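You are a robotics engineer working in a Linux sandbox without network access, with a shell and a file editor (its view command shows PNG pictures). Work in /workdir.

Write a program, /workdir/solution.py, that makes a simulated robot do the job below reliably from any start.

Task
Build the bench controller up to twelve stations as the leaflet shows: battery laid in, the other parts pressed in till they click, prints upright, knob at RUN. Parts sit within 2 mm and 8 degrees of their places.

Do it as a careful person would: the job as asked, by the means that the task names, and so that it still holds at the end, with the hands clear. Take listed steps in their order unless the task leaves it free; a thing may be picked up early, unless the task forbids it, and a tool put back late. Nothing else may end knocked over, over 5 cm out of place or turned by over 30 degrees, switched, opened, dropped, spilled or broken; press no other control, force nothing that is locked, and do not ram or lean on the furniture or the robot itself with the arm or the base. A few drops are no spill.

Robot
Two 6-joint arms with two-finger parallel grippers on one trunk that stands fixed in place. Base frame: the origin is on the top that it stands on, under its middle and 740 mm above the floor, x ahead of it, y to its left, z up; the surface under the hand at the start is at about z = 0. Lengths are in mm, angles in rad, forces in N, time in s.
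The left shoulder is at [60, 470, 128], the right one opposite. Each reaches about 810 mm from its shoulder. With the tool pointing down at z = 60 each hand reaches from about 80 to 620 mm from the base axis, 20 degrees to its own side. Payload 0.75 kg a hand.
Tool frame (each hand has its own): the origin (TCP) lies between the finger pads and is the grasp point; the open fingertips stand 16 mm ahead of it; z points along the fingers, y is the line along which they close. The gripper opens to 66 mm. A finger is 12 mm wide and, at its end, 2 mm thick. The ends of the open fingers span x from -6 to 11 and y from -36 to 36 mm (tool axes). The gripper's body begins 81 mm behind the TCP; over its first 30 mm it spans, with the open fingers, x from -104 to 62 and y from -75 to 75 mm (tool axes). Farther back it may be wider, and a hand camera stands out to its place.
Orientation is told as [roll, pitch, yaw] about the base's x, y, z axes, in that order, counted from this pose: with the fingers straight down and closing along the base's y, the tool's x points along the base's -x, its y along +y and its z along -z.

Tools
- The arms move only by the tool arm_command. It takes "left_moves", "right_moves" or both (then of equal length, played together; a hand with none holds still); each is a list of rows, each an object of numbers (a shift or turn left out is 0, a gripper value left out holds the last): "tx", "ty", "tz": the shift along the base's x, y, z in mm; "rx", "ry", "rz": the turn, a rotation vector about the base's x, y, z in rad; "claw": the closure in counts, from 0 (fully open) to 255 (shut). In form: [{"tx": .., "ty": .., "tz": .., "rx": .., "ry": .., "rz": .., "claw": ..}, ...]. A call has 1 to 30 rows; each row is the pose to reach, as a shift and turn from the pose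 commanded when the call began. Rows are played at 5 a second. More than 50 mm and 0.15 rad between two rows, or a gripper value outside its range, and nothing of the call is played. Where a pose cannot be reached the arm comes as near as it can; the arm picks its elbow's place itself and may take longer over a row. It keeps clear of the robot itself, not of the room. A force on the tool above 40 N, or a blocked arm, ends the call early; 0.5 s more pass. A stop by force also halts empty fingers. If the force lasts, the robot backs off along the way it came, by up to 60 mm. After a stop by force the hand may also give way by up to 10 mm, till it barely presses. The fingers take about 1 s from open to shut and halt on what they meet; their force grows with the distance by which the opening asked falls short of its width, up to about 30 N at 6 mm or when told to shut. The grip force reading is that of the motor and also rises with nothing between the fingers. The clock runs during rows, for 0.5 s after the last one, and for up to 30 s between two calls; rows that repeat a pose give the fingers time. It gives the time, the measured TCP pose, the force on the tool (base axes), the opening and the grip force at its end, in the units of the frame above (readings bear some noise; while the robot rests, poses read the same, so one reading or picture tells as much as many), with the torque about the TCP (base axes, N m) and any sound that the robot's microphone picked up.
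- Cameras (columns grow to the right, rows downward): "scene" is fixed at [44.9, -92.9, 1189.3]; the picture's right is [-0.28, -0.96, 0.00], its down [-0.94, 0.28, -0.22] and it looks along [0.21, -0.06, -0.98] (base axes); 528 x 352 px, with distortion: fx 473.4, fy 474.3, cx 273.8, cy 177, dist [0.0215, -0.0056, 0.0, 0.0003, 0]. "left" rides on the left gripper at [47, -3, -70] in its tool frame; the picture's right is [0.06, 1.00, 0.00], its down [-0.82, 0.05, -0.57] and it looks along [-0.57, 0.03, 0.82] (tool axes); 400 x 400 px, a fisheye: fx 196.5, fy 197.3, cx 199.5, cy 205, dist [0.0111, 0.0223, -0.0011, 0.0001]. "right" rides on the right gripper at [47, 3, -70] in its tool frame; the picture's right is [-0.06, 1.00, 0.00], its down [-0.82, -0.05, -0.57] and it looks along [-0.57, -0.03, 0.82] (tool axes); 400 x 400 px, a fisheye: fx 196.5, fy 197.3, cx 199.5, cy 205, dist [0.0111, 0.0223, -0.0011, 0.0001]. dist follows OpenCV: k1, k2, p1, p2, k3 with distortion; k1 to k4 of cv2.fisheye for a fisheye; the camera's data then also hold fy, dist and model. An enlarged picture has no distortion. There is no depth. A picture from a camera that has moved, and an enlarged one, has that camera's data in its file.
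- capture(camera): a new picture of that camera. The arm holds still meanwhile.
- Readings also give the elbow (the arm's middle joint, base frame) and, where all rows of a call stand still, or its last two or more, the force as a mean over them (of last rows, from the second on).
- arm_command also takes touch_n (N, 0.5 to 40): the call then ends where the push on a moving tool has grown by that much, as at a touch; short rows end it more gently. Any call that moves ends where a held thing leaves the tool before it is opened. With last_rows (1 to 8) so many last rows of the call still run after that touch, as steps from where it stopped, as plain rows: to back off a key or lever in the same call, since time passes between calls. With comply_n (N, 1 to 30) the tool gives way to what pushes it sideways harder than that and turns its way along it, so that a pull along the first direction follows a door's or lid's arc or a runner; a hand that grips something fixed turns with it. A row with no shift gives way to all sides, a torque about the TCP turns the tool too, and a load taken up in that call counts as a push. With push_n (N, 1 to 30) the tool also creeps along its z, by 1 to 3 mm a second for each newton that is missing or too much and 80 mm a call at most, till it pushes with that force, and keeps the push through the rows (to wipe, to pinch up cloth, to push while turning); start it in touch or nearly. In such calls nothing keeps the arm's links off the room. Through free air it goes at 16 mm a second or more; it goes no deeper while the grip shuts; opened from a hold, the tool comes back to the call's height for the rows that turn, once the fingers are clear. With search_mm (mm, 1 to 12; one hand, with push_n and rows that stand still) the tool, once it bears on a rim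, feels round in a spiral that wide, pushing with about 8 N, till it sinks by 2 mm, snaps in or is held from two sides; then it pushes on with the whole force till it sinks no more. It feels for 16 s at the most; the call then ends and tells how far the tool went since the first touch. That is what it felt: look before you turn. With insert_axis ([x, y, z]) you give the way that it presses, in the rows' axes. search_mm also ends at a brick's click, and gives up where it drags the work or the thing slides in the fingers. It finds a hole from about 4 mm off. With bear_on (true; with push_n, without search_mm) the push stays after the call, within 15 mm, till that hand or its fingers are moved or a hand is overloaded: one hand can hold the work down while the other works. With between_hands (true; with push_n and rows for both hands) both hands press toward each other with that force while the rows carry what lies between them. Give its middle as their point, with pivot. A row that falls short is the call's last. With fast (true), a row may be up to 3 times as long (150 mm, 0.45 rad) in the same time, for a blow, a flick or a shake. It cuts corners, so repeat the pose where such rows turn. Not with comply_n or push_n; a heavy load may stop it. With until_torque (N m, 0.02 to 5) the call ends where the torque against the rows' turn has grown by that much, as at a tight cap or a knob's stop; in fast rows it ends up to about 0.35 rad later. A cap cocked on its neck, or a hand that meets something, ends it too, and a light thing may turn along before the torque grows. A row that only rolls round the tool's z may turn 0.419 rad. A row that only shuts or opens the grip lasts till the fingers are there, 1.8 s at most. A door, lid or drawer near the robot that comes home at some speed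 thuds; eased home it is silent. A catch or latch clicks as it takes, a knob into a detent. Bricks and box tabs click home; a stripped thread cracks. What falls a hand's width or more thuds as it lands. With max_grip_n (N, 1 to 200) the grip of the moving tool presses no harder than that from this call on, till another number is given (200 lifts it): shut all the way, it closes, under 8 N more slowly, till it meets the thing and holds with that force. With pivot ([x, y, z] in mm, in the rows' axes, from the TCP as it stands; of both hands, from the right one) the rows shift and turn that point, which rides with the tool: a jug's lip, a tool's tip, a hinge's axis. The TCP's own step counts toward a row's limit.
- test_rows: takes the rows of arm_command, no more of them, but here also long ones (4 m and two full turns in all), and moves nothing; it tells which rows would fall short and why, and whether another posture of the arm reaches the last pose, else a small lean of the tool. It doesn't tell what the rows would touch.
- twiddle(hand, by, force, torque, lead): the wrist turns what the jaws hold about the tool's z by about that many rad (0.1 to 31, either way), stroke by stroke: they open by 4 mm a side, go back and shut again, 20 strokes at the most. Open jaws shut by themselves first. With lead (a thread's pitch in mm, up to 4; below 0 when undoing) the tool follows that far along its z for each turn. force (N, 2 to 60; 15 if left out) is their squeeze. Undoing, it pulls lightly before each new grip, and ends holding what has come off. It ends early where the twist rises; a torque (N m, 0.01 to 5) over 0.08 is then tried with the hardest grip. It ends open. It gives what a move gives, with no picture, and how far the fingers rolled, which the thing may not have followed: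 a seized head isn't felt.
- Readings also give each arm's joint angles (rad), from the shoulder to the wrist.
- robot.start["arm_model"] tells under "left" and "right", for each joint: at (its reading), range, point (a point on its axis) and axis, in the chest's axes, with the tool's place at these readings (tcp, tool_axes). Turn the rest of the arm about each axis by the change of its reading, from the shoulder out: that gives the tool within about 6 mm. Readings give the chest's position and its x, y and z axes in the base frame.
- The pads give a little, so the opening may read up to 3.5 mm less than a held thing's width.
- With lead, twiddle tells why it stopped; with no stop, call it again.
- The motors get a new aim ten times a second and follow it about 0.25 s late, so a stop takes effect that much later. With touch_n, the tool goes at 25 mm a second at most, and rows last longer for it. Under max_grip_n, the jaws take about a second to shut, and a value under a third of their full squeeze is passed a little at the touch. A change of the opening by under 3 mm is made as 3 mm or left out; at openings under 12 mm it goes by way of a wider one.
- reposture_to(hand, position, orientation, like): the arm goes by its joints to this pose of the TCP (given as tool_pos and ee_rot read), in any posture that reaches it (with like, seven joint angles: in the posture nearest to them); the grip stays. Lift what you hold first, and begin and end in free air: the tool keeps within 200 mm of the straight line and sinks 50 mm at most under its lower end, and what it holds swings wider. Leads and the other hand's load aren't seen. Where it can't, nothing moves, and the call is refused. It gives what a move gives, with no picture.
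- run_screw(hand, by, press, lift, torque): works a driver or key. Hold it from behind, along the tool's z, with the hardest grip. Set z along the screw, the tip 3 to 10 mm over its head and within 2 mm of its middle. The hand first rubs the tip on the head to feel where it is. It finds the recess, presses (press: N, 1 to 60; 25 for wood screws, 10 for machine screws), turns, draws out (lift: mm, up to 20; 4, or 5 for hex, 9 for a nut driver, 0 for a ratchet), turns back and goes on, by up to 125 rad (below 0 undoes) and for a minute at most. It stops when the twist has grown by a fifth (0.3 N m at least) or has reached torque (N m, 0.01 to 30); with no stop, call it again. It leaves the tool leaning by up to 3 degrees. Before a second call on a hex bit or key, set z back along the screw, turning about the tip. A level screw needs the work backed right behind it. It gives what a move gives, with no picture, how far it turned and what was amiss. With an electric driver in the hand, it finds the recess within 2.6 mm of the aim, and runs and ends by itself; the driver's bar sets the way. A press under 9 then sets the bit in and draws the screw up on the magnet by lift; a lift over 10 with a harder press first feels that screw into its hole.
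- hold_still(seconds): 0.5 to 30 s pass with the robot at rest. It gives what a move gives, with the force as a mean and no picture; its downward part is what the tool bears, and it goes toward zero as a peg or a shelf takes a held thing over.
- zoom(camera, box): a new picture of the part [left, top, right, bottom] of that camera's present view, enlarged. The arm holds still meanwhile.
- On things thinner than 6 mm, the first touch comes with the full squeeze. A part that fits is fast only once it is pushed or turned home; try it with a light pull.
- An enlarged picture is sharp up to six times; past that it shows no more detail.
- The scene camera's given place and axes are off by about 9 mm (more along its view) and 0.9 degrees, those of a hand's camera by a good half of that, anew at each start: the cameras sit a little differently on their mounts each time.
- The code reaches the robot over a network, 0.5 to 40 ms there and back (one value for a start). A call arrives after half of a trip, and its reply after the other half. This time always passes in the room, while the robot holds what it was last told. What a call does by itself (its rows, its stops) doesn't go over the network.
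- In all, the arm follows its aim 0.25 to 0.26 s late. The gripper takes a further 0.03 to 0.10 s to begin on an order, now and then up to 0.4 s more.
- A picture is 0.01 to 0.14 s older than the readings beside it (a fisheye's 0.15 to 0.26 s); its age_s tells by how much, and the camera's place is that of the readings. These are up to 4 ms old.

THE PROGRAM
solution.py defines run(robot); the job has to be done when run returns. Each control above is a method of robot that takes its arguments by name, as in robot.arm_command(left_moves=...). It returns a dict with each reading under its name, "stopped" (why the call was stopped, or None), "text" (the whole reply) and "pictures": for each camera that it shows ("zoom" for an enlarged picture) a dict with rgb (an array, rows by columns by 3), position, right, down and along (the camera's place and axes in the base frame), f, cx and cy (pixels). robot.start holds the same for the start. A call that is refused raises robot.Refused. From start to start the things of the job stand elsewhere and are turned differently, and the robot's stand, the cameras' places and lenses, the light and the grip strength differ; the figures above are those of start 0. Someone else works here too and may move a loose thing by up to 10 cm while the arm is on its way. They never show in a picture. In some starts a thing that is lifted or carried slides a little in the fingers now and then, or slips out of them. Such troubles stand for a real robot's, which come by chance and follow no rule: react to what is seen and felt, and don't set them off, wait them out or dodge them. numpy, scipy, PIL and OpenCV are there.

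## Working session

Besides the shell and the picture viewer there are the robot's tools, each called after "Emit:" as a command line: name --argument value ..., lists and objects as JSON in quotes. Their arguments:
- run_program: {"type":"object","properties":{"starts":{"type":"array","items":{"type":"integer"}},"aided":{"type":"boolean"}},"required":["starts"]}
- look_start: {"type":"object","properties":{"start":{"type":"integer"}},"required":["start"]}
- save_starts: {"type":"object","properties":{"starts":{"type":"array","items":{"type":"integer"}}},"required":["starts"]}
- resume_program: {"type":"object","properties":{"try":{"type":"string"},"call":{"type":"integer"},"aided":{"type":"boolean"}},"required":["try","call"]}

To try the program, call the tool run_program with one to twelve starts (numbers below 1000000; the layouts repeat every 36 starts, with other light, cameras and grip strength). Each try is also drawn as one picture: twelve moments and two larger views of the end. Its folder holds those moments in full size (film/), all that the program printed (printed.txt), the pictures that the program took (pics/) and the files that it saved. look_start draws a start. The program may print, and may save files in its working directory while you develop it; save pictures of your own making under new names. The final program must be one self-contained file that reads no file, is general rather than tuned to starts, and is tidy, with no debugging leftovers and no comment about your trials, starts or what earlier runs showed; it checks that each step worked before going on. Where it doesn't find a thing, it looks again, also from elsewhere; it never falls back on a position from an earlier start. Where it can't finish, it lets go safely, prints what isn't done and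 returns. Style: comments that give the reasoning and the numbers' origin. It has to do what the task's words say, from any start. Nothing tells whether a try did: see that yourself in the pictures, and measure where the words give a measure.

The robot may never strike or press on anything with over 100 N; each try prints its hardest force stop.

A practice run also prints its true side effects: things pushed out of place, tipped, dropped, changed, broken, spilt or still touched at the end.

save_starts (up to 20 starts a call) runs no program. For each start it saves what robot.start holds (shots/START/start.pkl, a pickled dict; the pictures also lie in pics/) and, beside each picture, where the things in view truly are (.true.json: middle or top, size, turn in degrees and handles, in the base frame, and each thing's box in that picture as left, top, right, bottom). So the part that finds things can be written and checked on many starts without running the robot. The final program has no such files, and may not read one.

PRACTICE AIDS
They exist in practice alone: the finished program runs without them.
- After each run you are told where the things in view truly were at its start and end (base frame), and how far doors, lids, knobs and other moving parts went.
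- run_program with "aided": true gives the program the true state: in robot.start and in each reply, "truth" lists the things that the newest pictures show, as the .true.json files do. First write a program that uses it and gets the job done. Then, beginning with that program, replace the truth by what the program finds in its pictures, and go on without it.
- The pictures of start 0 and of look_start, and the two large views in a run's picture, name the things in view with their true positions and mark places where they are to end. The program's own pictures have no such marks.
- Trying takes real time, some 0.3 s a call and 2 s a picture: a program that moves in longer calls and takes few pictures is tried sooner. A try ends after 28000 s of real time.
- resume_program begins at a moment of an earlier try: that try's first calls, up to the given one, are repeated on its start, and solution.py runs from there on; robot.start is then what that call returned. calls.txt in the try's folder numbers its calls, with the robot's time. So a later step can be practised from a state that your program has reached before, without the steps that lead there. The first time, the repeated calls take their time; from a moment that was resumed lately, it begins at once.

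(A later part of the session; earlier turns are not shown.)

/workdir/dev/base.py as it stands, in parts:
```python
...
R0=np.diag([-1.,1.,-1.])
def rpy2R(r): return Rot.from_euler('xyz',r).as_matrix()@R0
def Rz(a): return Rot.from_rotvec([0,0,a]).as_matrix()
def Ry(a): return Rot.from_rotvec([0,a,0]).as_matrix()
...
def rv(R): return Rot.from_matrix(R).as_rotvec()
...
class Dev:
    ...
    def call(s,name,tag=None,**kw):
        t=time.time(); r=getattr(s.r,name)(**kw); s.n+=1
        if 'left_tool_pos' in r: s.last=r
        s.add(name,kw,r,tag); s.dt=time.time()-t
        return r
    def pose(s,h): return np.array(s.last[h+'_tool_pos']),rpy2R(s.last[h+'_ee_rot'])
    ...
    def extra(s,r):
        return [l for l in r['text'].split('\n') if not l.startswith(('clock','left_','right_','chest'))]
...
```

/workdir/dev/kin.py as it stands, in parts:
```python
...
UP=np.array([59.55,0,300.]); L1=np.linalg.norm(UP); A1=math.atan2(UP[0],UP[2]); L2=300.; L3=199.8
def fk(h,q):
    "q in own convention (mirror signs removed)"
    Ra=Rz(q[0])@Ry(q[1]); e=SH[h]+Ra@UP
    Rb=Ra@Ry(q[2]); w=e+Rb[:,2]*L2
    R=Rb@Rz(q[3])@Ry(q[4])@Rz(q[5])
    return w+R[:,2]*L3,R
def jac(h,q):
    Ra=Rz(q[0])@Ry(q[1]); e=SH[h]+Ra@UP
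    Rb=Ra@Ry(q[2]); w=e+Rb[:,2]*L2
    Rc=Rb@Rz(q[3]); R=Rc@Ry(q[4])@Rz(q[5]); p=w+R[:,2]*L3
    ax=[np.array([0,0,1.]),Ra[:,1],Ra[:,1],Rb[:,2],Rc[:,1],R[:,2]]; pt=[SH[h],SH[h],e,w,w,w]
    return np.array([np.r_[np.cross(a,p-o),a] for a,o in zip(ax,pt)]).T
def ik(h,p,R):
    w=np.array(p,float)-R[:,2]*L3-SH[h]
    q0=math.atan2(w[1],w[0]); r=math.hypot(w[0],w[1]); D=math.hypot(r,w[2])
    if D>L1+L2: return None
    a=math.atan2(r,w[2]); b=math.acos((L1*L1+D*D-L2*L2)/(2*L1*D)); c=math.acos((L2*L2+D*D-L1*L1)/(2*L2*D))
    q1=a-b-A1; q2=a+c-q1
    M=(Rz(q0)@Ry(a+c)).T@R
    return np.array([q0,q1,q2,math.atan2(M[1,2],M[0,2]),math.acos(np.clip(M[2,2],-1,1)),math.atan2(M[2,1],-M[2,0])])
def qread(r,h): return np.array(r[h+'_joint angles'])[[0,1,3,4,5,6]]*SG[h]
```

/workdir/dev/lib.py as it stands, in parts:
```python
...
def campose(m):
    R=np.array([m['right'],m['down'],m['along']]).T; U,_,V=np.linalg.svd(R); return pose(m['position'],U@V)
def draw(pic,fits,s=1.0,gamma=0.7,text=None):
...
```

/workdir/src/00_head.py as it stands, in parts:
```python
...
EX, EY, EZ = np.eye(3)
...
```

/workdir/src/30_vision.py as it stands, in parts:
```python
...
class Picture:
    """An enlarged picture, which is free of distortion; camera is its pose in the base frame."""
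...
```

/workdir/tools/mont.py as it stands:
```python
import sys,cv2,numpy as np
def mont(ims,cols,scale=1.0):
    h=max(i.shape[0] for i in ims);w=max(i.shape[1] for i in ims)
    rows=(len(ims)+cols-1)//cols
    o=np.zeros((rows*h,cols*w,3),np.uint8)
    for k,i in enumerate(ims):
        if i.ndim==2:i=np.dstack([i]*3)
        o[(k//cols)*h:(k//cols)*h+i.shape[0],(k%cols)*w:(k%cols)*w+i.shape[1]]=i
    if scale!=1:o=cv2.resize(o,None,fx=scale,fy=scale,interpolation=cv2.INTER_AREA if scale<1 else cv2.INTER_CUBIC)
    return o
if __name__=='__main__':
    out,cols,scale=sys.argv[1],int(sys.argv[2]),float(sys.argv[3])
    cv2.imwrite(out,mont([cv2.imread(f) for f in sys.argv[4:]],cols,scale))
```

```bash
cd /workdir && cat dev/base.py dev/kin.py dev/lib.py dev/e4.py dev/cal2.py
```

```text
import numpy as np, pickle, time, os, math
import cv2
from scipy.spatial.transform import Rotation as Rot
R0=np.diag([-1.,1.,-1.])
def rpy2R(r): return Rot.from_euler('xyz',r).as_matrix()@R0
def Rz(a): return Rot.from_rotvec([0,0,a]).as_matrix()
def Ry(a): return Rot.from_rotvec([0,a,0]).as_matrix()
def Rx(a): return Rot.from_rotvec([a,0,0]).as_matrix()
def rv(R): return Rot.from_matrix(R).as_rotvec()
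def ex(v): return Rot.from_rotvec(v).as_matrix()
np.set_printoptions(precision=2,suppress=True,linewidth=200)
class Dev:
    def __init__(s,robot):
        s.r=robot; s.last=robot.start; s.log=[]; s.n=0
        s.cmd={h:s.pose(h) for h in('left','right')}
        s.add('start',{},robot.start)
    def add(s,name,kw,r,tag=None):
        s.log.append(dict(n=s.n,name=name,kw=kw,tag=tag,r=dict(r),cmd=dict(s.cmd),last={k:v for k,v in s.last.items() if k not in('pictures','text')}))
    def call(s,name,tag=None,**kw):
        t=time.time(); r=getattr(s.r,name)(**kw); s.n+=1
        if 'left_tool_pos' in r: s.last=r
        s.add(name,kw,r,tag); s.dt=time.time()-t
        return r
    def pose(s,h): return np.array(s.last[h+'_tool_pos']),rpy2R(s.last[h+'_ee_rot'])
    def rows(s,h,p,R,claw=None,step=40,astep=0.13,hold=0):
        p0,Rc=s.cmd[h]; d=np.array(p,float)-p0; w=rv(R@Rc.T)
        n=max(1,int(np.ceil(max(np.linalg.norm(d)/step,np.linalg.norm(w)/astep))))
        out=[]
        for i in list(range(1,n+1))+[n]*hold:
            row=dict(zip(('tx','ty','tz','rx','ry','rz'),map(float,np.r_[d,w]*i/n)))
            if claw is not None: row['claw']=claw
            out.append(row)
        return out
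    def go(s,h,p,R,claw=None,step=40,astep=0.13,hold=0,v=True,**kw):
        while True:
            rows=s.rows(h,p,R,claw,step,astep,hold); part=rows[:30]
            l=part[-1]; p0,Rc=s.cmd[h]
            s.cmd[h]=(p0+[l['tx'],l['ty'],l['tz']],ex([l['rx'],l['ry'],l['rz']])@Rc)
            r=s.call('arm_command',**{h+'_moves':part},**kw)
            if len(rows)<=30 or r['stopped']: break
        pm,Rm=s.pose(h)
        if v: print(s.n,h,'to',np.array(p),'err',pm-p,np.degrees(rv(Rm@R.T)),'F',r[h+'_contact_force'],'w',r[h+'_grip_width'],'stop',r['stopped'],'t',r['clock'],'dt %.1f'%s.dt,s.extra(r))
        return r
    def extra(s,r):
        return [l for l in r['text'].split('\n') if not l.startswith(('clock','left_','right_','chest'))]
    def zoom(s,cam,box,tag=None): return s.call('zoom',tag=tag,camera=cam,box=[float(b) for b in box])['pictures']['zoom']
    def cap(s,cam,tag=None): return s.call('capture',tag=tag,camera=cam)['pictures'][cam]
    def save(s): pickle.dump(s.log,open('log.pkl','wb'))
def run(robot):
    d=Dev(robot)
    try: main(d)
    finally: d.save()
SH={'left':np.array([60.,470,128]),'right':np.array([60.,-470,128])}
SG={'left':np.array([-1,1,1,-1,1,-1.]),'right':np.ones(6)}
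UP=np.array([59.55,0,300.]); L1=np.linalg.norm(UP); A1=math.atan2(UP[0],UP[2]); L2=300.; L3=199.8
def fk(h,q):
    "q in own convention (mirror signs removed)"
    Ra=Rz(q[0])@Ry(q[1]); e=SH[h]+Ra@UP
    Rb=Ra@Ry(q[2]); w=e+Rb[:,2]*L2
    R=Rb@Rz(q[3])@Ry(q[4])@Rz(q[5])
    return w+R[:,2]*L3,R
def jac(h,q):
    Ra=Rz(q[0])@Ry(q[1]); e=SH[h]+Ra@UP
    Rb=Ra@Ry(q[2]); w=e+Rb[:,2]*L2
    Rc=Rb@Rz(q[3]); R=Rc@Ry(q[4])@Rz(q[5]); p=w+R[:,2]*L3
    ax=[np.array([0,0,1.]),Ra[:,1],Ra[:,1],Rb[:,2],Rc[:,1],R[:,2]]; pt=[SH[h],SH[h],e,w,w,w]
    return np.array([np.r_[np.cross(a,p-o),a] for a,o in zip(ax,pt)]).T
def ik(h,p,R):
    w=np.array(p,float)-R[:,2]*L3-SH[h]
    q0=math.atan2(w[1],w[0]); r=math.hypot(w[0],w[1]); D=math.hypot(r,w[2])
    if D>L1+L2: return None
    a=math.atan2(r,w[2]); b=math.acos((L1*L1+D*D-L2*L2)/(2*L1*D)); c=math.acos((L2*L2+D*D-L1*L1)/(2*L2*D))
    q1=a-b-A1; q2=a+c-q1
    M=(Rz(q0)@Ry(a+c)).T@R
    return np.array([q0,q1,q2,math.atan2(M[1,2],M[0,2]),math.acos(np.clip(M[2,2],-1,1)),math.atan2(M[2,1],-M[2,0])])
def qread(r,h): return np.array(r[h+'_joint angles'])[[0,1,3,4,5,6]]*SG[h]
import glob,pickle,sys,time
sys.path.insert(0,'/workdir/tools')
from mont import mont
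exec(open('/workdir/dev/base.py').read()); exec(open('/workdir/dev/kin.py').read())
for _f in sorted(glob.glob('/workdir/src/*.py')): exec(compile(open(_f).read(),_f,'exec'))
def campose(m):
    R=np.array([m['right'],m['down'],m['along']]).T; U,_,V=np.linalg.svd(R); return pose(m['position'],U@V)
def draw(pic,fits,s=1.0,gamma=0.7,text=None):
    im=cv2.resize((255*(np.clip(pic.rgb[...,::-1],0,255)/255.)**gamma).astype(np.uint8),None,fx=s,fy=s,interpolation=cv2.INTER_CUBIC)
    for f in fits if isinstance(fits,(list,tuple)) else [fits]:
        if f is None or f.edges is None: continue
        e=f.edges; px=pic.pixels(apply(f.T,e.points))
        for p,h,g in zip(px,e.half,f.found):
            a=((p-h*.6+.5)*s-.5)*16;b=((p+h*.6+.5)*s-.5)*16
            cv2.line(im,tuple(int(v) for v in a),tuple(int(v) for v in b),(0,255,255) if g>.4 else (255,0,255),1,cv2.LINE_AA,4)
    if text: cv2.putText(im,text,(3,14),0,0.45,(0,0,0),3);cv2.putText(im,text,(3,14),0,0.45,(255,255,255),1)
    return im
def goq(d,h,q,claw=None,hold=1):
    q0=ik(h,*d.cmd[h]); n=1
    while True:
        P=[fk(h,q0+(q-q0)*i/n) for i in range(n+1)]
        if all(np.linalg.norm(a[0]-b[0])<45 and np.linalg.norm(rv(b[1]@a[1].T))<0.145 for a,b in zip(P,P[1:])): break
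        n+=1
    P=P[1:]+[P[-1]]*hold
    while P:
        p0,Rc=d.cmd[h];k=min(len(P),20)
        rows=[dict(zip(('tx','ty','tz','rx','ry','rz'),map(float,np.r_[p-p0,rv(R@Rc.T)]))) for p,R in P[:k]]
        if claw is not None: rows[0]['claw']=claw
        d.cmd[h]=P[k-1];P=P[k:]
        r=d.call('arm_command',**{h+'_moves':rows})
        if r['stopped'] or len(d.extra(r))>1: print(h,r['stopped'],d.extra(r))
def campose(m):
    R=np.array([m['right'],m['down'],m['along']]).T; U,_,V=np.linalg.svd(R); return pose(m['position'],U@V)
def main(d):
    rng=np.random.default_rng(1)
    for h,s in(('left',1),('right',-1)):
        q=qread(d.last,h); d.cmd[h]=(fk(h,q-[0,0.004,0,0,0.010,0])[0],R0)
        goq(d,h,ik(h,[300,s*470,260],R0))
    m=d.cap('scene',tag='scene');H=find_housing(Picture(m,campose(m))).T;c=H[:3,3]*[1,1,0]+[0,0,70]
    for h,s in(('left',1),('right',-1)):
        goq(d,h,ik(h,[300,s*470,120],R0))
        for cl in (0,130,220,0):
            goq(d,h,ik(h,[300,s*470,120],R0),claw=cl,hold=4)
            d.zoom(h,[110,140,290,320],tag=('fing',h))
        for x,y,yaw in ((420,560,0),(230,600,0.6),(170,230,-0.9),(420,250,0)):
            goq(d,h,ik(h,[x,s*y,260],Rz(s*yaw)@R0))
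            for v in (10,110):
                for u in (40,145,250): d.zoom(h,[u,v,u+110,v+110],tag=('survey',h))
        n=0
        while n<30:
            p=np.array([rng.uniform(130,c[0]+70),c[1]+s*rng.uniform(-150,350),rng.uniform(135,230)])
            R=ex(np.r_[rng.normal(size=2)*(0.1 if n<15 else 0.4),0])@Rz(rng.uniform(-3.1,3.1))@R0
            q=ik(h,p,R)
            if q is None or q[2]<0.4 or abs(q[5])>2.9 or abs(q[3])>2 or not .25<q[4]<2.1 or R[2,2]>-.7 or (R[2,2]>-.95 and p[2]<170) or (p-R[:,2]*200)[0]<130: continue
            v=unit((c-p)@R-[48,0,-70]); w=v@Ry(-0.61)
            if v[2]<0.8 or not -.45<v[0]<.2: continue
            th=math.acos(w[2]);uv=np.array([200,205])+unit([w[1],-w[0]])*th*197
            goq(d,h,q);n+=1
            uv=np.clip(uv,100,300);d.zoom(h,[*(uv-100),*(uv+100)],tag=('cal',h))
        goq(d,h,ik(h,[300,s*470,260],R0))
exec(open('dev/lib.py').read())
D=pickle.load(open('tmp/cal.pkl','rb'))
def grav(h,q):
    Ra=Rz(q[0])@Ry(q[1]); e=Ra@UP; Rb=Ra@Ry(q[2]); w=e+Rb[:,2]*L2; Rc=Rb@Rz(q[3]); R=Rc@Ry(q[4])@Rz(q[5])
    ms=[(.8,e*.65),(.75,e+Rb[:,2]*190),(.8,w+R@[-10,0,85])]
    ax=[EZ,Ra[:,1],Ra[:,1],Rb[:,2],Rc[:,1],R[:,2]];pt=[0*e,0*e,e,w,w,w];fr=[0,0,1,2,2,2]
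    return np.array([sum(np.cross(c-o,-EZ*m*9.81e-3)@a for m,c in ms[k:]) for a,o,k in zip(ax,pt,fr)])
np.set_printoptions(precision=1)
import sys
S={'off':[.05]*6+[0]*18,'flex':[.05]*6+[.03]*6+[0]*12,'play':[.05]*6+[.03]*6+[.02]*6+[0]*6,'gain':[.05]*6+[.03]*6+[.02]*6+[.03]*6}
for name,sg in S.items():
  print(name)
  for (run,h),rows in D.items():
    rows=[r for r in rows if r['sup']>.75 and r['n']>250]
    for r in rows:
        T=r['Tc']@pose([0,0,-16]);r['qq']=ik(h,T[:3,3],T[:3,:3]);r['g']=grav(h,r['qq'])
    H0=unstep(rows[0]['Tc']@rows[0]['seen']);sg=np.array(sg)
    def res(x,raw=False):
        H=pose([H0[0]+x[0],H0[1]+x[1],x[9]],Rz(H0[5]+x[2]*.01));p=x[10:]*sg;o=[]
        for r in rows:
            q=r['qq'];q=q+p[:6]+p[6:12]*r['g']+p[12:18]*np.tanh(r['g']/.03)+p[18:24]*(q-[0,0,1.2,0,1.5,0])
            T=pose(*fk(h,q))@pose([4,0,16])@step(x[3:9]*[1,1,1,.005,.005,.005]);o.append(unstep(inv(T)@H@inv(r['seen']))*[1,1,1,300,300,300])
        return np.array(o) if raw else np.r_[np.ravel(o),x[3:9]/[3,3,3,1,1,1],x[9]/2,x[10:]]
    x=least_squares(res,np.zeros(34),loss='soft_l1',max_nfev=12).x;o=res(x,1);p=(x[10:]*sg*1e3).reshape(4,6)
    print(run[9:],h[0],len(rows),o.std(0)*[1,1,1,3.3,3.3,3.3],'H',H0[:2]+x[:2],round((H0[5]+x[2]*.01)/DEG+90,1),x[9].round(1),'tool',x[3:6],*[a.round().astype(int) for a in p if a.any()])
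```

```bash
cd /workdir && cat tools/mont.py && cat > dev/t.py <<'EOF'
exec(open('dev/lib.py').read())
L=pickle.load(open('runs/007_start36/log.pkl','rb'))
from collections import Counter
print(Counter(str(e['tag']) for e in L))
ims=[]
for e in L:
    if e['tag'] and e['tag'][0]=='part':
        m=list(e['r']['pictures'].values())[0]
        ims.append(draw(Picture(m,campose(m)),[],0.5,text=f"{e['n']} {e['tag'][1]}"))
print(len(ims))
mont(ims,'tmp/m.png',9) if False else None
import inspect;print(inspect.signature(mont))
pickle.dump(ims,open('tmp/ims.pkl','wb'))
EOF
python dev/t.py; ls runs/*; ls start0/pics
```

```text
import sys,cv2,numpy as np
def mont(ims,cols,scale=1.0):
    h=max(i.shape[0] for i in ims);w=max(i.shape[1] for i in ims)
    rows=(len(ims)+cols-1)//cols
    o=np.zeros((rows*h,cols*w,3),np.uint8)
    for k,i in enumerate(ims):
        if i.ndim==2:i=np.dstack([i]*3)
        o[(k//cols)*h:(k//cols)*h+i.shape[0],(k%cols)*w:(k%cols)*w+i.shape[1]]=i
    if scale!=1:o=cv2.resize(o,None,fx=scale,fy=scale,interpolation=cv2.INTER_AREA if scale<1 else cv2.INTER_CUBIC)
    return o
if __name__=='__main__':
    out,cols,scale=sys.argv[1],int(sys.argv[2]),float(sys.argv[3])
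    cv2.imwrite(out,mont([cv2.imread(f) for f in sys.argv[4:]],cols,scale))
Counter({'None': 65, "('fing', 'right')": 7, "('fingcap', 'right')": 7, "('fing', 'left')": 7, "('fingcap', 'left')": 7, "('part', 'module')": 4, "('part', 'white')": 3, "('part', 'knob')": 3, "('part', 'green')": 3, "('part', 'cover')": 3, "('part', 'coverh')": 3, "('part', 'cap')": 3, "('part', 'fuse')": 3, "('side', 0)": 3, "('side', 1)": 3})
25
(ims, cols, scale=1.0)
runs/002_start1:
pics

runs/003_start0:
calls.txt
film
film.png
pics
printed.txt
solution.py

runs/004_start2:
calls.txt
film
film.png
pics
printed.txt
solution.py

runs/005_start0:
calls.txt
film
film.png
log.pkl
pics
printed.txt
solution.py

runs/006_start36:
calls.txt
film
film.png
log.pkl
pics
printed.txt
solution.py

runs/007_start36:
calls.txt
film
film.png
log.pkl
pics
printed.txt
solution.py

runs/008_start12:
calls.txt
film
film.png
log.pkl
pics
printed.txt
solution.py

runs/008_start3:
calls.txt
film
film.png
log.pkl
pics
printed.txt
solution.py

runs/008_start5:
calls.txt
film
film.png
log.pkl
pics
printed.txt
solution.py

runs/008_start8:
calls.txt
film
film.png
log.pkl
pics
printed.txt
solution.py
000_left.json
000_left.png
000_right.json
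000_right.png
000_scene.json
000_scene.png
```

View /workdir/start0/pics/000_scene.png

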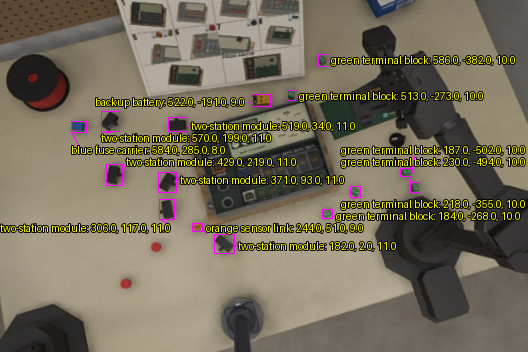

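```bash
cd /workdir && cat > dev/t.py <<'EOF'
exec(open('dev/lib.py').read())
L=pickle.load(open('runs/007_start36/log.pkl','rb'))
ims=[]
for e in L:
    if e['tag'] and e['tag'][0]=='part':
        m=list(e['r']['pictures'].values())[0]
        ims.append(draw(Picture(m,campose(m)),[],0.8,text=f"{e['n']} {e['tag'][1]}"))
cv2.imwrite('tmp/m.png',mont(ims,5))
EOF
python dev/t.py
```

```text
(no output)
```

View /workdir/tmp/m.png

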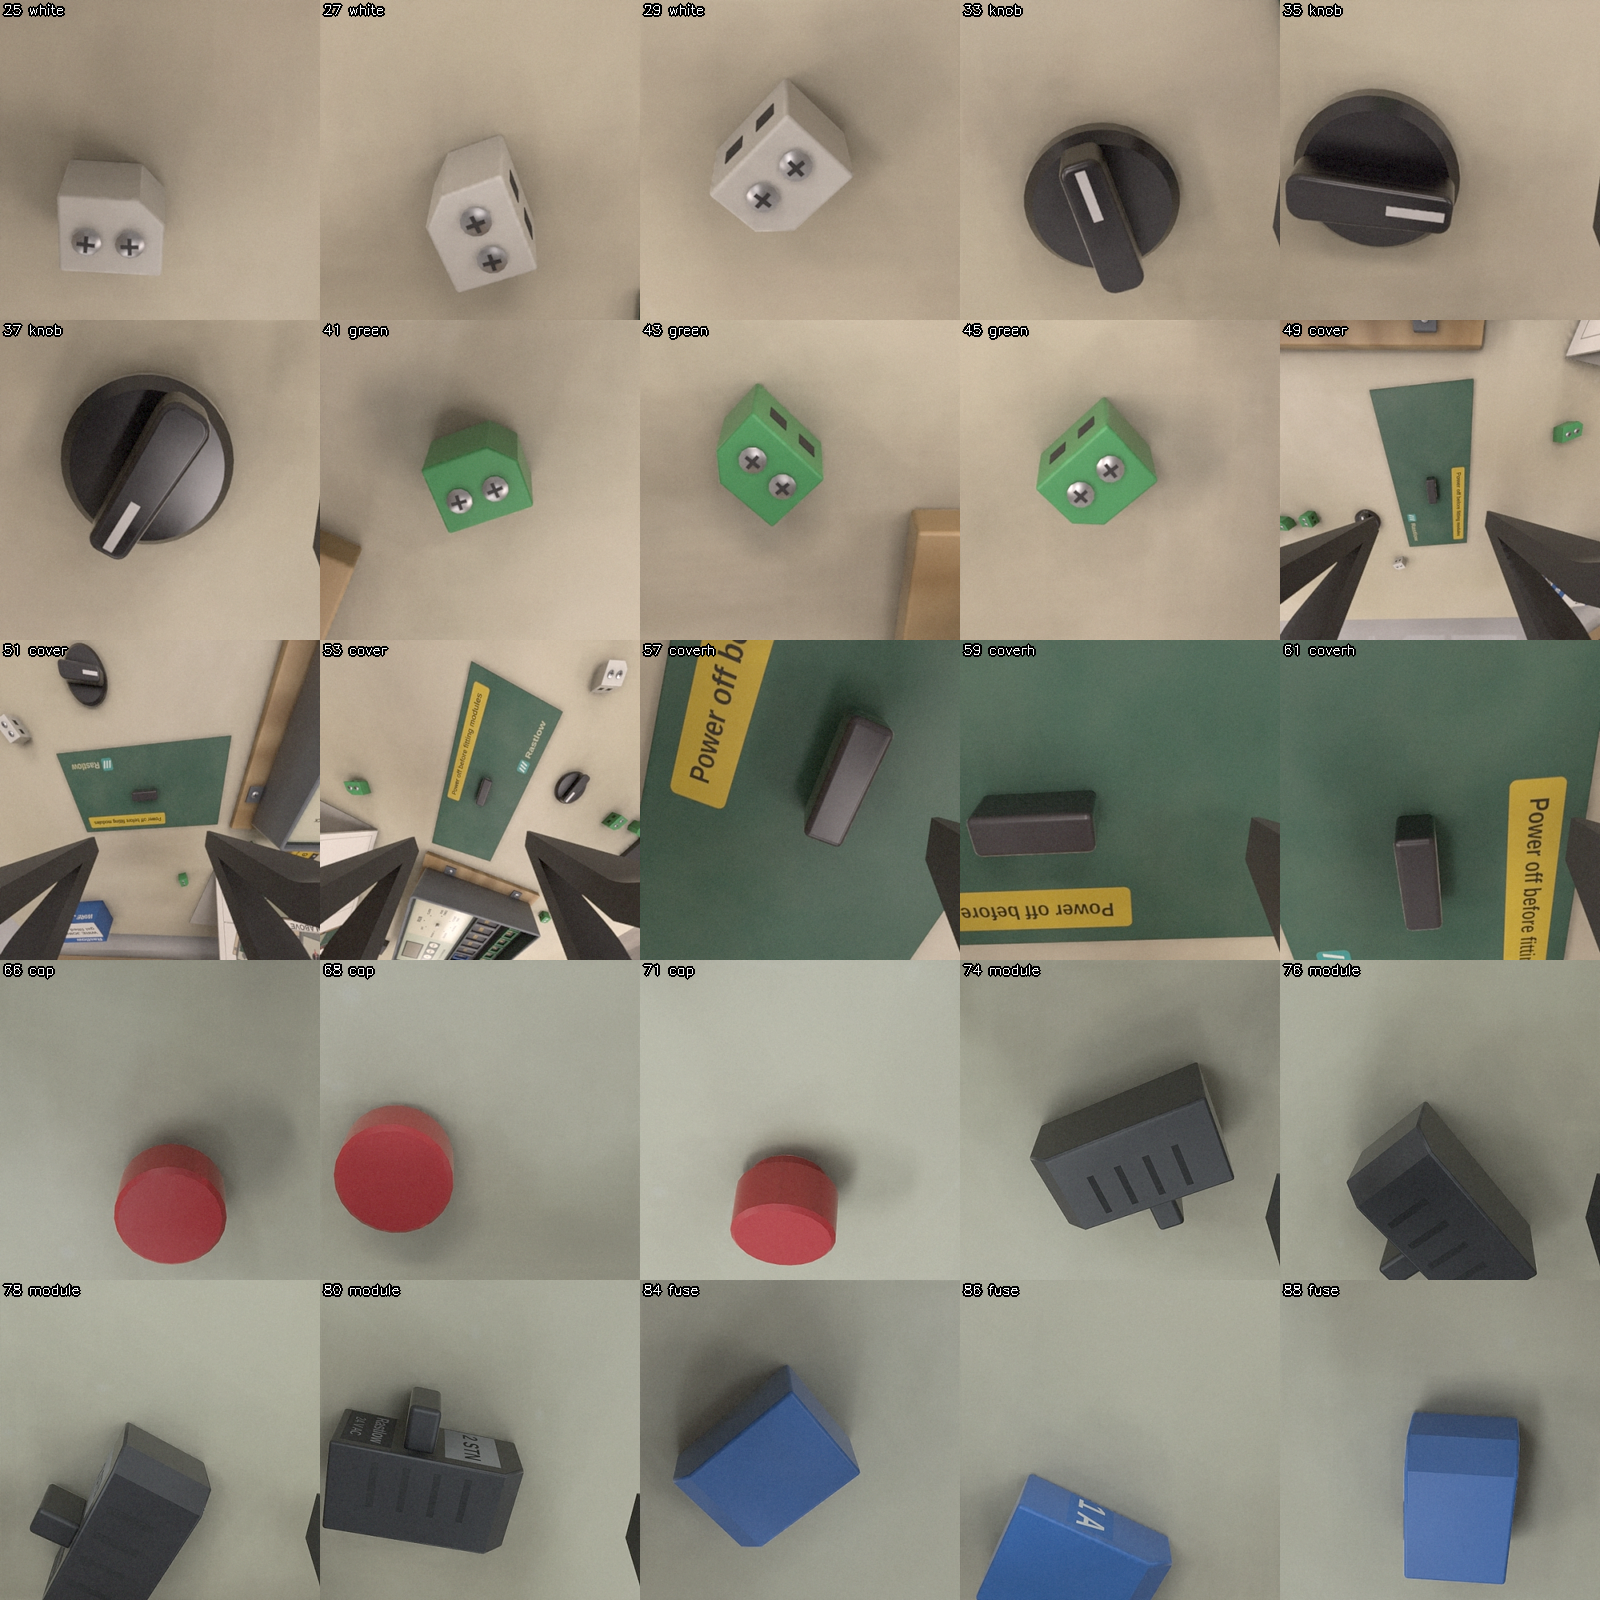

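```bash
cd /workdir && cat > dev/t.py <<'EOF'
exec(open('dev/lib.py').read())
L=pickle.load(open('runs/007_start36/log.pkl','rb'))
ims=[]
for e in L:
    if e['tag'] and e['tag'][0]=='side':
        m=list(e['r']['pictures'].values())[0]
        ims.append(draw(Picture(m,campose(m)),[],1.0,text=f"{e['n']} {e['tag'][1]}"))
cv2.imwrite('tmp/m.png',mont(ims,3))
for run in ('008_start3','008_start5','008_start8','008_start12'):
  L=pickle.load(open(f'runs/{run}/log.pkl','rb'))
  for h in('left','right'):
    X=[];Y=[]
    for e in L:
        if e['name']=='arm_command' and h+'_moves' in e['kw'] and not e['r']['stopped']:
            r=e['r'];q=ik(h,r[h+'_tool_pos'],rpy2R(r[h+'_ee_rot']));qc=ik(h,*e['cmd'][h])
            if q is None or qc is None or np.abs(q-qc).max()>.1: continue
            J=jac(h,q);tau=J[:3].T@np.array(r[h+'_contact_force'])/1e3+J[3:].T@r[h+'_ft_torque']
            X.append(q-qc);Y.append(tau)
    X=np.array(X);Y=np.array(Y)
    print(run,h,len(X))
    print('  k',np.array([np.polyfit(X[:,i],Y[:,i],1)[0] for i in range(6)]),'corr',np.array([np.corrcoef(X[:,i],Y[:,i])[0,1] for i in range(6)]),'sd',X.std(0)*1e3,Y.std(0),'mean',X.mean(0)*1e3)
EOF
python dev/t.py
```

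```text
008_start3 left 54
  k [ 11.75 -20.17 158.33   6.82 -86.74  -0.31] corr [ 0.15 -0.34  0.77  0.17 -0.31 -0.07] sd [ 4.21 11.54 10.59  3.98  5.24  5.91] [0.33 0.68 2.17 0.16 1.47 0.03] mean [ 1.18  7.59  4.25 -0.75  9.94  3.22]
008_start3 right 51
  k [ 4.4   3.77 18.52  0.86 18.65  0.24] corr [0.1  0.1  0.15 0.05 0.13 0.11] sd [ 7.   15.56 13.64  6.63  9.3   9.99] [0.31 0.57 1.7  0.12 1.34 0.02] mean [ -1.61   6.77 -16.11   1.46  31.03  -6.11]
008_start5 left 53
  k [-15.28  -7.51  58.16   5.47  -0.58   1.23] corr [-0.19 -0.17  0.4   0.15 -0.    0.24] sd [ 3.78 11.51 12.52  4.01  7.18  5.08] [0.3  0.5  1.8  0.14 1.28 0.03] mean [-0.43  9.18 -0.84 -0.11 12.31  2.59]
008_start5 right 50
  k [ -3.6    7.29  42.9    5.57 -29.38  -0.3 ] corr [-0.03  0.19  0.32  0.22 -0.19 -0.05] sd [ 3.52 17.48 13.85  4.6   9.38  5.02] [0.39 0.66 1.85 0.12 1.45 0.03] mean [ 0.95 13.56 -6.26  0.3  14.75 -2.97]
008_start8 left 53
  k [ -1.93 -16.01  77.64   0.83 -60.06   0.35] corr [-0.04 -0.32  0.59  0.04 -0.41  0.12] sd [ 6.46 13.46 15.5   7.43 10.35  9.  ] [0.31 0.68 2.04 0.15 1.51 0.03] mean [ 5.16 -1.89  3.16 -2.44 18.73  9.51]
008_start8 right 53
  k [ -2.73 -22.01 106.73  -5.62 -98.97  -0.59] corr [-0.03 -0.46  0.68 -0.16 -0.43 -0.14] sd [ 3.73 15.31 14.43  4.45  7.15  5.89] [0.31 0.74 2.25 0.16 1.64 0.02] mean [-0.58 12.2  -2.87  1.42 13.94 -5.  ]
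008_start12 left 56
  k [-21.5  -20.73 173.38   3.7  -57.19   0.47] corr [-0.21 -0.37  0.73  0.12 -0.21  0.1 ] sd [ 3.05 12.42  9.53  4.28  5.6   5.62] [0.32 0.69 2.27 0.14 1.55 0.03] mean [ 0.31  8.9   0.11  0.49 13.18  3.  ]
008_start12 right 51
  k [ -7.14 -18.21 102.57  -8.09 -64.83  -0.09] corr [-0.1  -0.27  0.53 -0.3  -0.24 -0.03] sd [ 5.19 12.73 11.67  5.55  6.7   7.99] [0.36 0.86 2.27 0.15 1.78 0.03] mean [-2.31  8.36 -5.17  1.57 20.02 -7.64]
```

View /workdir/tmp/m.png

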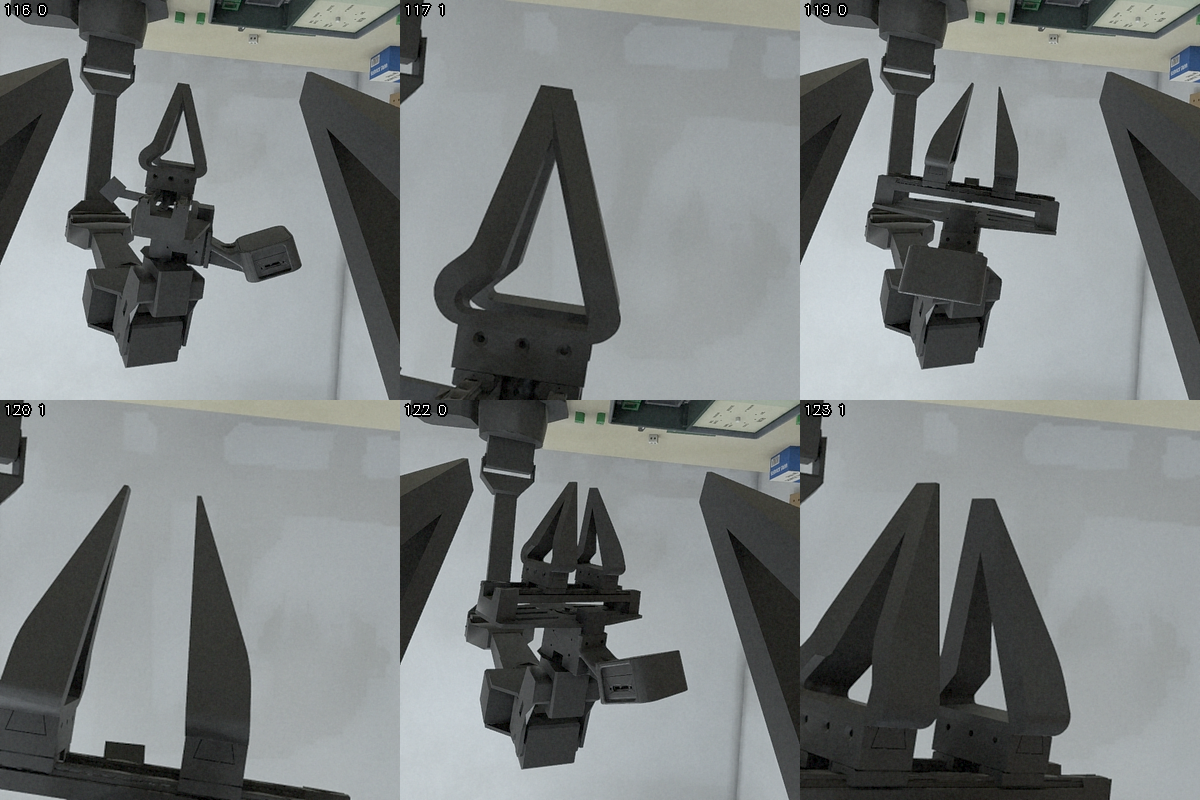

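```bash
cd /workdir && cat > dev/t.py <<'EOF'
exec(open('dev/lib.py').read())
def grav(h,q):
    Ra=Rz(q[0])@Ry(q[1]); e=Ra@UP; Rb=Ra@Ry(q[2]); w=e+Rb[:,2]*L2; Rc=Rb@Rz(q[3]); R=Rc@Ry(q[4])@Rz(q[5])
    ms=[(.8,e*.65),(.75,e+Rb[:,2]*190),(.8,w+R@[-10,0,85])]
    ax=[EZ,Ra[:,1],Ra[:,1],Rb[:,2],Rc[:,1],R[:,2]];pt=[0*e,0*e,e,w,w,w];fr=[0,0,1,2,2,2]
    return np.array([sum(np.cross(c-o,-EZ*m*9.81e-3)@a for m,c in ms[k:]) for a,o,k in zip(ax,pt,fr)])
np.set_printoptions(precision=1)
for run in ('008_start3','008_start5','008_start8','008_start12'):
  L=pickle.load(open(f'runs/{run}/log.pkl','rb'))
  for h in('left','right'):
    D=[];prev=None
    for e in L:
        if e['name']=='arm_command' and h+'_moves' in e['kw']:
            r=e['r'];q=ik(h,r[h+'_tool_pos'],rpy2R(r[h+'_ee_rot']))
            x=[l for l in r['text'].split('\n') if not l.startswith(('clock','left_','right_','chest'))]
            if r['stopped'] or len(x)>1: print('   ',e['n'],r['stopped'],x);break
            if prev is not None and np.abs(q-prev).max()>.05: D.append((q,e['cmd'][h],np.sign(q-prev),np.abs(q-prev)>.04,grav(h,q)))
            prev=q
    def res(x):
        return np.array([((ik(h,c[0]+x[:3],c[1])-q)*1e3-x[3:9]-x[9:15]*s-x[15:21]*g)*m for q,c,s,m,g in D])
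    x=least_squares(lambda x:np.r_[res(x).ravel(),x[15:]*.05],np.zeros(21),loss='soft_l1').x
    print(run[9:],h[0],len(D),x[:3],'b',x[3:9],'d',x[9:15],'g',x[15:],'sd',res(x).std(0))
EOF
python dev/t.py
```

```text
3 l 49 [-1.1  1.4  1.7] b [-0.5 -2.2 44.2  0.2 -7.  -1.5] d [ 2.5 11.   8.3  2.5  3.1  3.6] g [  0.   -2.1 -12.3 -10.8   5.5 -17. ] sd [2.2 3.5 4.2 2.7 3.5 3.8]
3 r 45 [-0.5 -1.9  8. ] b [-1.9  8.6 -5.4 -0.5 -4.   2.1] d [ 1.1 13.1  5.1  2.3  2.9  2.6] g [  0.   -3.4  -0.2  -5.4   5.9 -27. ] sd [ 2.2  5.8 10.3  4.6  7.3  4.1]
5 l 48 [-0.7 -0.7  4.3] b [-1.8  2.8  7.9 -1.   2.8 -4.9] d [ 1.4 12.1  7.9  3.6  2.9  2.9] g [ -0.   -2.1  -6.1   2.5  -0.1 -36.6] sd [3.1 4.  7.4 2.3 4.4 3.8]
5 r 44 [0.1 0.4 2.5] b [-0.8  6.9 18.4 -0.9 -1.5  2.5] d [ 1.  15.4 10.8  2.4  7.5  3.2] g [  0.   -3.   -7.1  -4.4  -6.7 -50.6] sd [ 2.5  6.  10.1  3.5  7.5  4.2]
8 l 47 [-1.1  3.1  6.6] b [-1.  12.5 -9.   1.3 -1.8 -5.2] d [ 2.3 13.3  8.4  5.2  5.4  3.1] g [  -0.    -3.4   -0.8    6.9   11.8 -142.7] sd [ 4.7  5.4 10.5  5.5  7.5  5.4]
8 r 46 [ 0.3 -0.9  2.6] b [-1.9  8.3 -7.3 -0.7 -6.4  2.4] d [ 0.9 14.1 10.9  2.5  3.3  3.3] g [ -0.   -3.4   0.9 -14.    2.1  -6.1] sd [ 3.2  6.9 11.2  1.8  6.6  4.2]
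12 l 51 [-1.2  1.3  4.8] b [ -0.4  -1.2 -30.7  -0.3   1.4  -2.6] d [ 1.9 11.8  6.8  1.4  1.7  3.6] g [ -0.   -2.5   5.9 -11.7  -7.7 -46.6] sd [2.  3.1 4.7 2.5 3.4 3.4]
12 r 46 [-1.4 -2.3  6.9] b [ 0.8  8.7 17.  -0.7 -0.2  4.8] d [ 1.5 14.   8.5  1.6  2.   3.1] g [ -0.   -3.6  -6.5  -6.4  -4.2 -25.5] sd [2.4 3.9 7.6 3.3 4.8 3.4]
```

```bash
cd /workdir && cat dev/e1.py; cat > dev/e5.py <<'EOF'
def goq(d,h,q,claw=None,hold=0,tag=None,mm=45,**kw):
    q0=ik(h,*d.cmd[h]); n=1
    while True:
        P=[fk(h,q0+(q-q0)*i/n) for i in range(n+1)]
        if all(np.linalg.norm(a[0]-b[0])<mm and np.linalg.norm(rv(b[1]@a[1].T))<0.145 for a,b in zip(P,P[1:])): break
        n+=1
    P=P[1:]+[P[-1]]*hold
    while P:
        p0,Rc=d.cmd[h];k=min(len(P),20)
        rows=[dict(zip(('tx','ty','tz','rx','ry','rz'),map(float,np.r_[p-p0,rv(R@Rc.T)]))) for p,R in P[:k]]
        if claw is not None: rows[0]['claw']=claw
        d.cmd[h]=P[k-1];P=P[k:]
        r=d.call('arm_command',tag=tag,**{h+'_moves':rows},**kw)
        if r['stopped'] or len(d.extra(r))>1: print(h,r['stopped'],d.extra(r))
    return ik(h,*d.pose(h))
def main(d):
    np.set_printoptions(precision=1)
    h='left'
    q=qread(d.last,h); d.cmd[h]=(fk(h,q-[0,0.004,0,0,0.010,0])[0],R0)
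    q0=ik(h,[420,300,200],R0)
    def show(t,qc,q): print(t,(qc-q0)*1e3,(q-q0)*1e3,np.array(d.last[h+'_tool_pos'])-[420,300,200])
    show('go',q0,goq(d,h,q0))
    print(d.last['text'],d.last['pictures'].keys(),d.dt)
    for i in range(5): show('zero',q0,goq(d,h,q0))
    for j,s in((0,2),(1,6),(2,4),(4,3)):
        for k in list(range(1,9))+list(range(7,-5,-1)):
            qc=q0+np.eye(6)[j]*k*s*1e-3;show('j%d'%j,qc,goq(d,h,qc))
EOF
cat dev/base.py dev/kin.py dev/e5.py > solution.py
```

```text
def main(d):
    print(os.getcwd(),os.listdir('.'))
    h='right'
    R=Rz(0)@R0
    r=d.go(h,[360,-150,250],R); print(r['text'],list(r.keys()))
    p=d.cap(h); print(d.dt)
    for b in ([0,0,400,400],[50,50,350,350],[100,100,300,300],[150,20,250,120]):
        p=d.zoom(h,b); print(d.dt,d.log[-1]['r']['text'],{k:(v if k!='rgb' else v.shape) for k,v in p.items()})
    r=d.go(h,[320,-150,130],R)
    d.cap(h); d.zoom(h,[100,50,300,250])
    r=d.go(h,[320,-150,130],R,claw=255,hold=4)
    d.cap(h); d.zoom(h,[100,50,300,250])
    r=d.go(h,[320,-150,130],R,claw=170,hold=4)
    d.cap(h); d.zoom(h,[100,50,300,250])
    d.zoom('scene',[200,80,400,230])
    t=d.call('test_rows',right_moves=[dict(tx=-250,ty=150,tz=-110)]); print(t)
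    t=d.call('test_rows',right_moves=[dict(tx=250,ty=450,tz=-110)]); print(t)
    t=d.call('test_rows',right_moves=[dict(rz=-2),dict(rz=-3)]); print(t)
    h='left'
    for (x,y) in [(429,219),(584,285),(244,51),(306,117)]:
        d.go(h,[x-40,y,150],R)
        d.go(h,[x-40,y,70],R)
        d.zoom(h,[140,140,260,260])
        d.go(h,[x-40,y,150],R)
```

Emit:
run_program --starts '[8]' --aided true

```text
start 8: the program ran to its end; ended at 63 s after 86 calls; force stops 0; side effects: none; picture: runs/009_start8/film.png
truly, at the start (base frame, mm): backup battery middle [533.0, 28.0, 9.0], turned -92.0 degrees; two-station module middle [271.0, 196.0, 11.0], turned -16.0 degrees; two-station module middle [335.0, 257.0, 11.0], turned -72.0 degrees; two-station module middle [264.0, 295.0, 11.0], turned 119.0 degrees; two-station module middle [537.0, -168.0, 11.0], turned 143.0 degrees; two-station module middle [510.0, 176.0, 11.0], turned 43.0 degrees; two-station module middle [338.0, 186.0, 11.0], turned 84.0 degrees; green terminal block middle [206.0, -42.0, 10.0], turned -76.0 degrees; green terminal block middle [557.0, -296.0, 10.0], turned -62.0 degrees; green terminal block middle [269.0, -248.0, 10.0], turned 178.0 degrees; green terminal block middle [326.0, -354.0, 10.0], turned -82.0 degrees; green terminal block middle [295.0, -314.0, 10.0], turned 180.0 degrees; green terminal block middle [72.0, -328.0, 10.0], turned 160.0 degrees; white terminal block middle [160.0, -238.0, 10.0], turned -125.0 degrees; blue fuse carrier middle [102.0, 201.0, 8.0], turned -104.0 degrees; orange sensor link middle [185.0, 318.0, 9.0], turned 97.0 degrees
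truly, at the end (base frame, mm): backup battery middle [533.0, 28.0, 9.0], turned -92.0 degrees; two-station module middle [271.0, 196.0, 11.0], turned -16.0 degrees; two-station module middle [335.0, 257.0, 11.0], turned -72.0 degrees; two-station module middle [264.0, 295.0, 11.0], turned 119.0 degrees; two-station module middle [537.0, -168.0, 11.0], turned 143.0 degrees; two-station module middle [510.0, 176.0, 11.0], turned 43.0 degrees; two-station module middle [338.0, 186.0, 11.0], turned 84.0 degrees; green terminal block middle [206.0, -42.0, 10.0], turned -76.0 degrees; green terminal block middle [557.0, -296.0, 10.0], turned -62.0 degrees; green terminal block middle [269.0, -248.0, 10.0], turned 178.0 degrees; green terminal block middle [326.0, -354.0, 10.0], turned -82.0 degrees; green terminal block middle [295.0, -314.0, 10.0], turned 180.0 degrees; green terminal block middle [72.0, -328.0, 10.0], turned 160.0 degrees; white terminal block middle [160.0, -238.0, 10.0], turned -125.0 degrees; blue fuse carrier middle [102.0, 201.0, 8.0], turned -104.0 degrees; orange sensor link middle [185.0, 318.0, 9.0], turned 97.0 degrees
.8 -8.2 27.7 -3.4 17.4 18.2] [-8.   6.8 -4.9]
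j2 [ 0.  0. 28.  0.  0.  0.] [ 8.8 -8.1 28.3 -3.4 16.7 18.2] [-8.   6.8 -5.1]
j2 [ 0.  0. 24.  0.  0.  0.] [ 8.8 -8.9 29.2 -3.4 16.5 18.2] [-8.2  6.9 -5.1]
j2 [ 0.  0. 20.  0.  0.  0.] [ 8.8 -8.3 26.2 -3.4 19.  18.2] [-8.   6.8 -4.4]
j2 [ 0.  0. 16.  0.  0.  0.] [ 8.7 -7.4 20.6 -4.  20.1 18.1] [-7.1  6.2 -3.1]
j2 [ 0.  0. 12.  0.  0.  0.] [ 8.6 -6.5 15.6 -4.2 19.7 16.9] [-6.   5.6 -2. ]
j2 [0. 0. 8. 0. 0. 0.] [ 8.5 -7.7 14.8 -3.5 17.7 17.8] [-5.5  5.5 -1.3]
j2 [0. 0. 4. 0. 0. 0.] [ 8.5 -6.4  9.7 -3.1 20.6 17.7] [-4.9  5.3 -0.3]
j2 [0. 0. 0. 0. 0. 0.] [ 8.8 -7.1  9.2 -4.1 19.1 17.1] [-4.6  5.1  0.1]
j2 [ 0.  0. -4.  0.  0.  0.] [ 9.1 -5.8  1.4 -4.7 19.8 20.4] [-3.1  4.4  1.9]
j2 [ 0.  0. -8.  0.  0.  0.] [ 9.2 -7.5 -0.7 -4.2 17.3 13.4] [-2.3  4.2  3.2]
j2 [  0.   0. -12.   0.   0.   0.] [ 8.8 -7.5 -6.7 -3.9 17.9 13. ] [-1.3  3.6  5. ]
j2 [  0.   0. -16.   0.   0.   0.] [ 8.8 -6.  -8.7 -3.9 18.4 12.9] [-0.9  3.4  5. ]
j4 [0. 0. 0. 0. 3. 0.] [ 9.2 -5.7  3.2 -4.6 12.5 13.4] [-2.1  4.   1.3]
j4 [0. 0. 0. 0. 6. 0.] [ 9.3 -6.7  7.9 -4.9 11.9 12.6] [-3.   4.4  0.3]
j4 [0. 0. 0. 0. 9. 0.] [ 8.6 -6.3  6.5 -3.4 17.  12.9] [-3.6  4.7  0.6]
j4 [ 0.  0.  0.  0. 12.  0.] [ 9.2 -7.   7.8 -4.2 20.4 13.5] [-4.5  5.2  0.5]
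j4 [ 0.  0.  0.  0. 15.  0.] [ 9.3 -7.5  8.4 -4.2 20.3 13.6] [-4.6  5.3  0.5]
j4 [ 0.  0.  0.  0. 18.  0.] [ 9.2 -6.3  6.3 -4.4 26.6 13.5] [-5.3  5.5  0.7]
j4 [ 0.  0.  0.  0. 21.  0.] [ 8.6 -6.3  7.  -4.3 30.3 12.9] [-6.2  5.7  0.5]
j4 [ 0.  0.  0.  0. 24.  0.] [ 8.8 -6.7  7.6 -4.7 31.1 12.1] [-6.5  5.8  0.5]
j4 [ 0.  0.  0.  0. 21.  0.] [ 8.8 -6.7  7.6 -4.7 31.1 12.1] [-6.5  5.8  0.5]
j4 [ 0.  0.  0.  0. 18.  0.] [ 8.7 -6.   6.7 -3.7 33.9 12.1] [-6.7  6.1  0.5]
j4 [ 0.  0.  0.  0. 15.  0.] [ 8.8 -5.7  6.3 -3.7 34.  12.2] [-6.6  6.1  0.5]
j4 [ 0.  0.  0.  0. 12.  0.] [ 8.5 -5.9  4.9 -2.9 33.8 11.8] [-6.3  6.   1. ]
j4 [0. 0. 0. 0. 9. 0.] [ 9.  -6.2  4.9 -4.3 32.3 12.3] [-6.1  5.8  1.1]
j4 [0. 0. 0. 0. 6. 0.] [ 8.7 -5.3  3.6 -5.  24.7 12. ] [-4.5  4.8  1.1]
j4 [0. 0. 0. 0. 3. 0.] [ 8.7 -5.3  3.6 -5.  24.7 12. ] [-4.5  4.8  1.1]
j4 [0. 0. 0. 0. 0. 0.] [ 8.6 -4.9  3.3 -5.  24.6 11.9] [-4.4  4.7  1. ]
j4 [ 0.  0.  0.  0. -3.  0.] [ 9.1 -5.9  4.6 -5.8 14.1 12.4] [-2.8  4.   1. ]
j4 [ 0.  0.  0.  0. -6.  0.] [ 8.7 -6.4  5.2 -5.  12.1 12.9] [-2.6  3.9  1. ]
j4 [ 0.  0.  0.  0. -9.  0.] [ 8.7 -6.4  5.2 -5.  12.1 12.9] [-2.6  3.9  1. ]
j4 [  0.   0.   0.   0. -12.   0.] [ 9.1 -6.7  4.3 -6.  10.7 13.4] [-2.2  3.7  1.4]
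```

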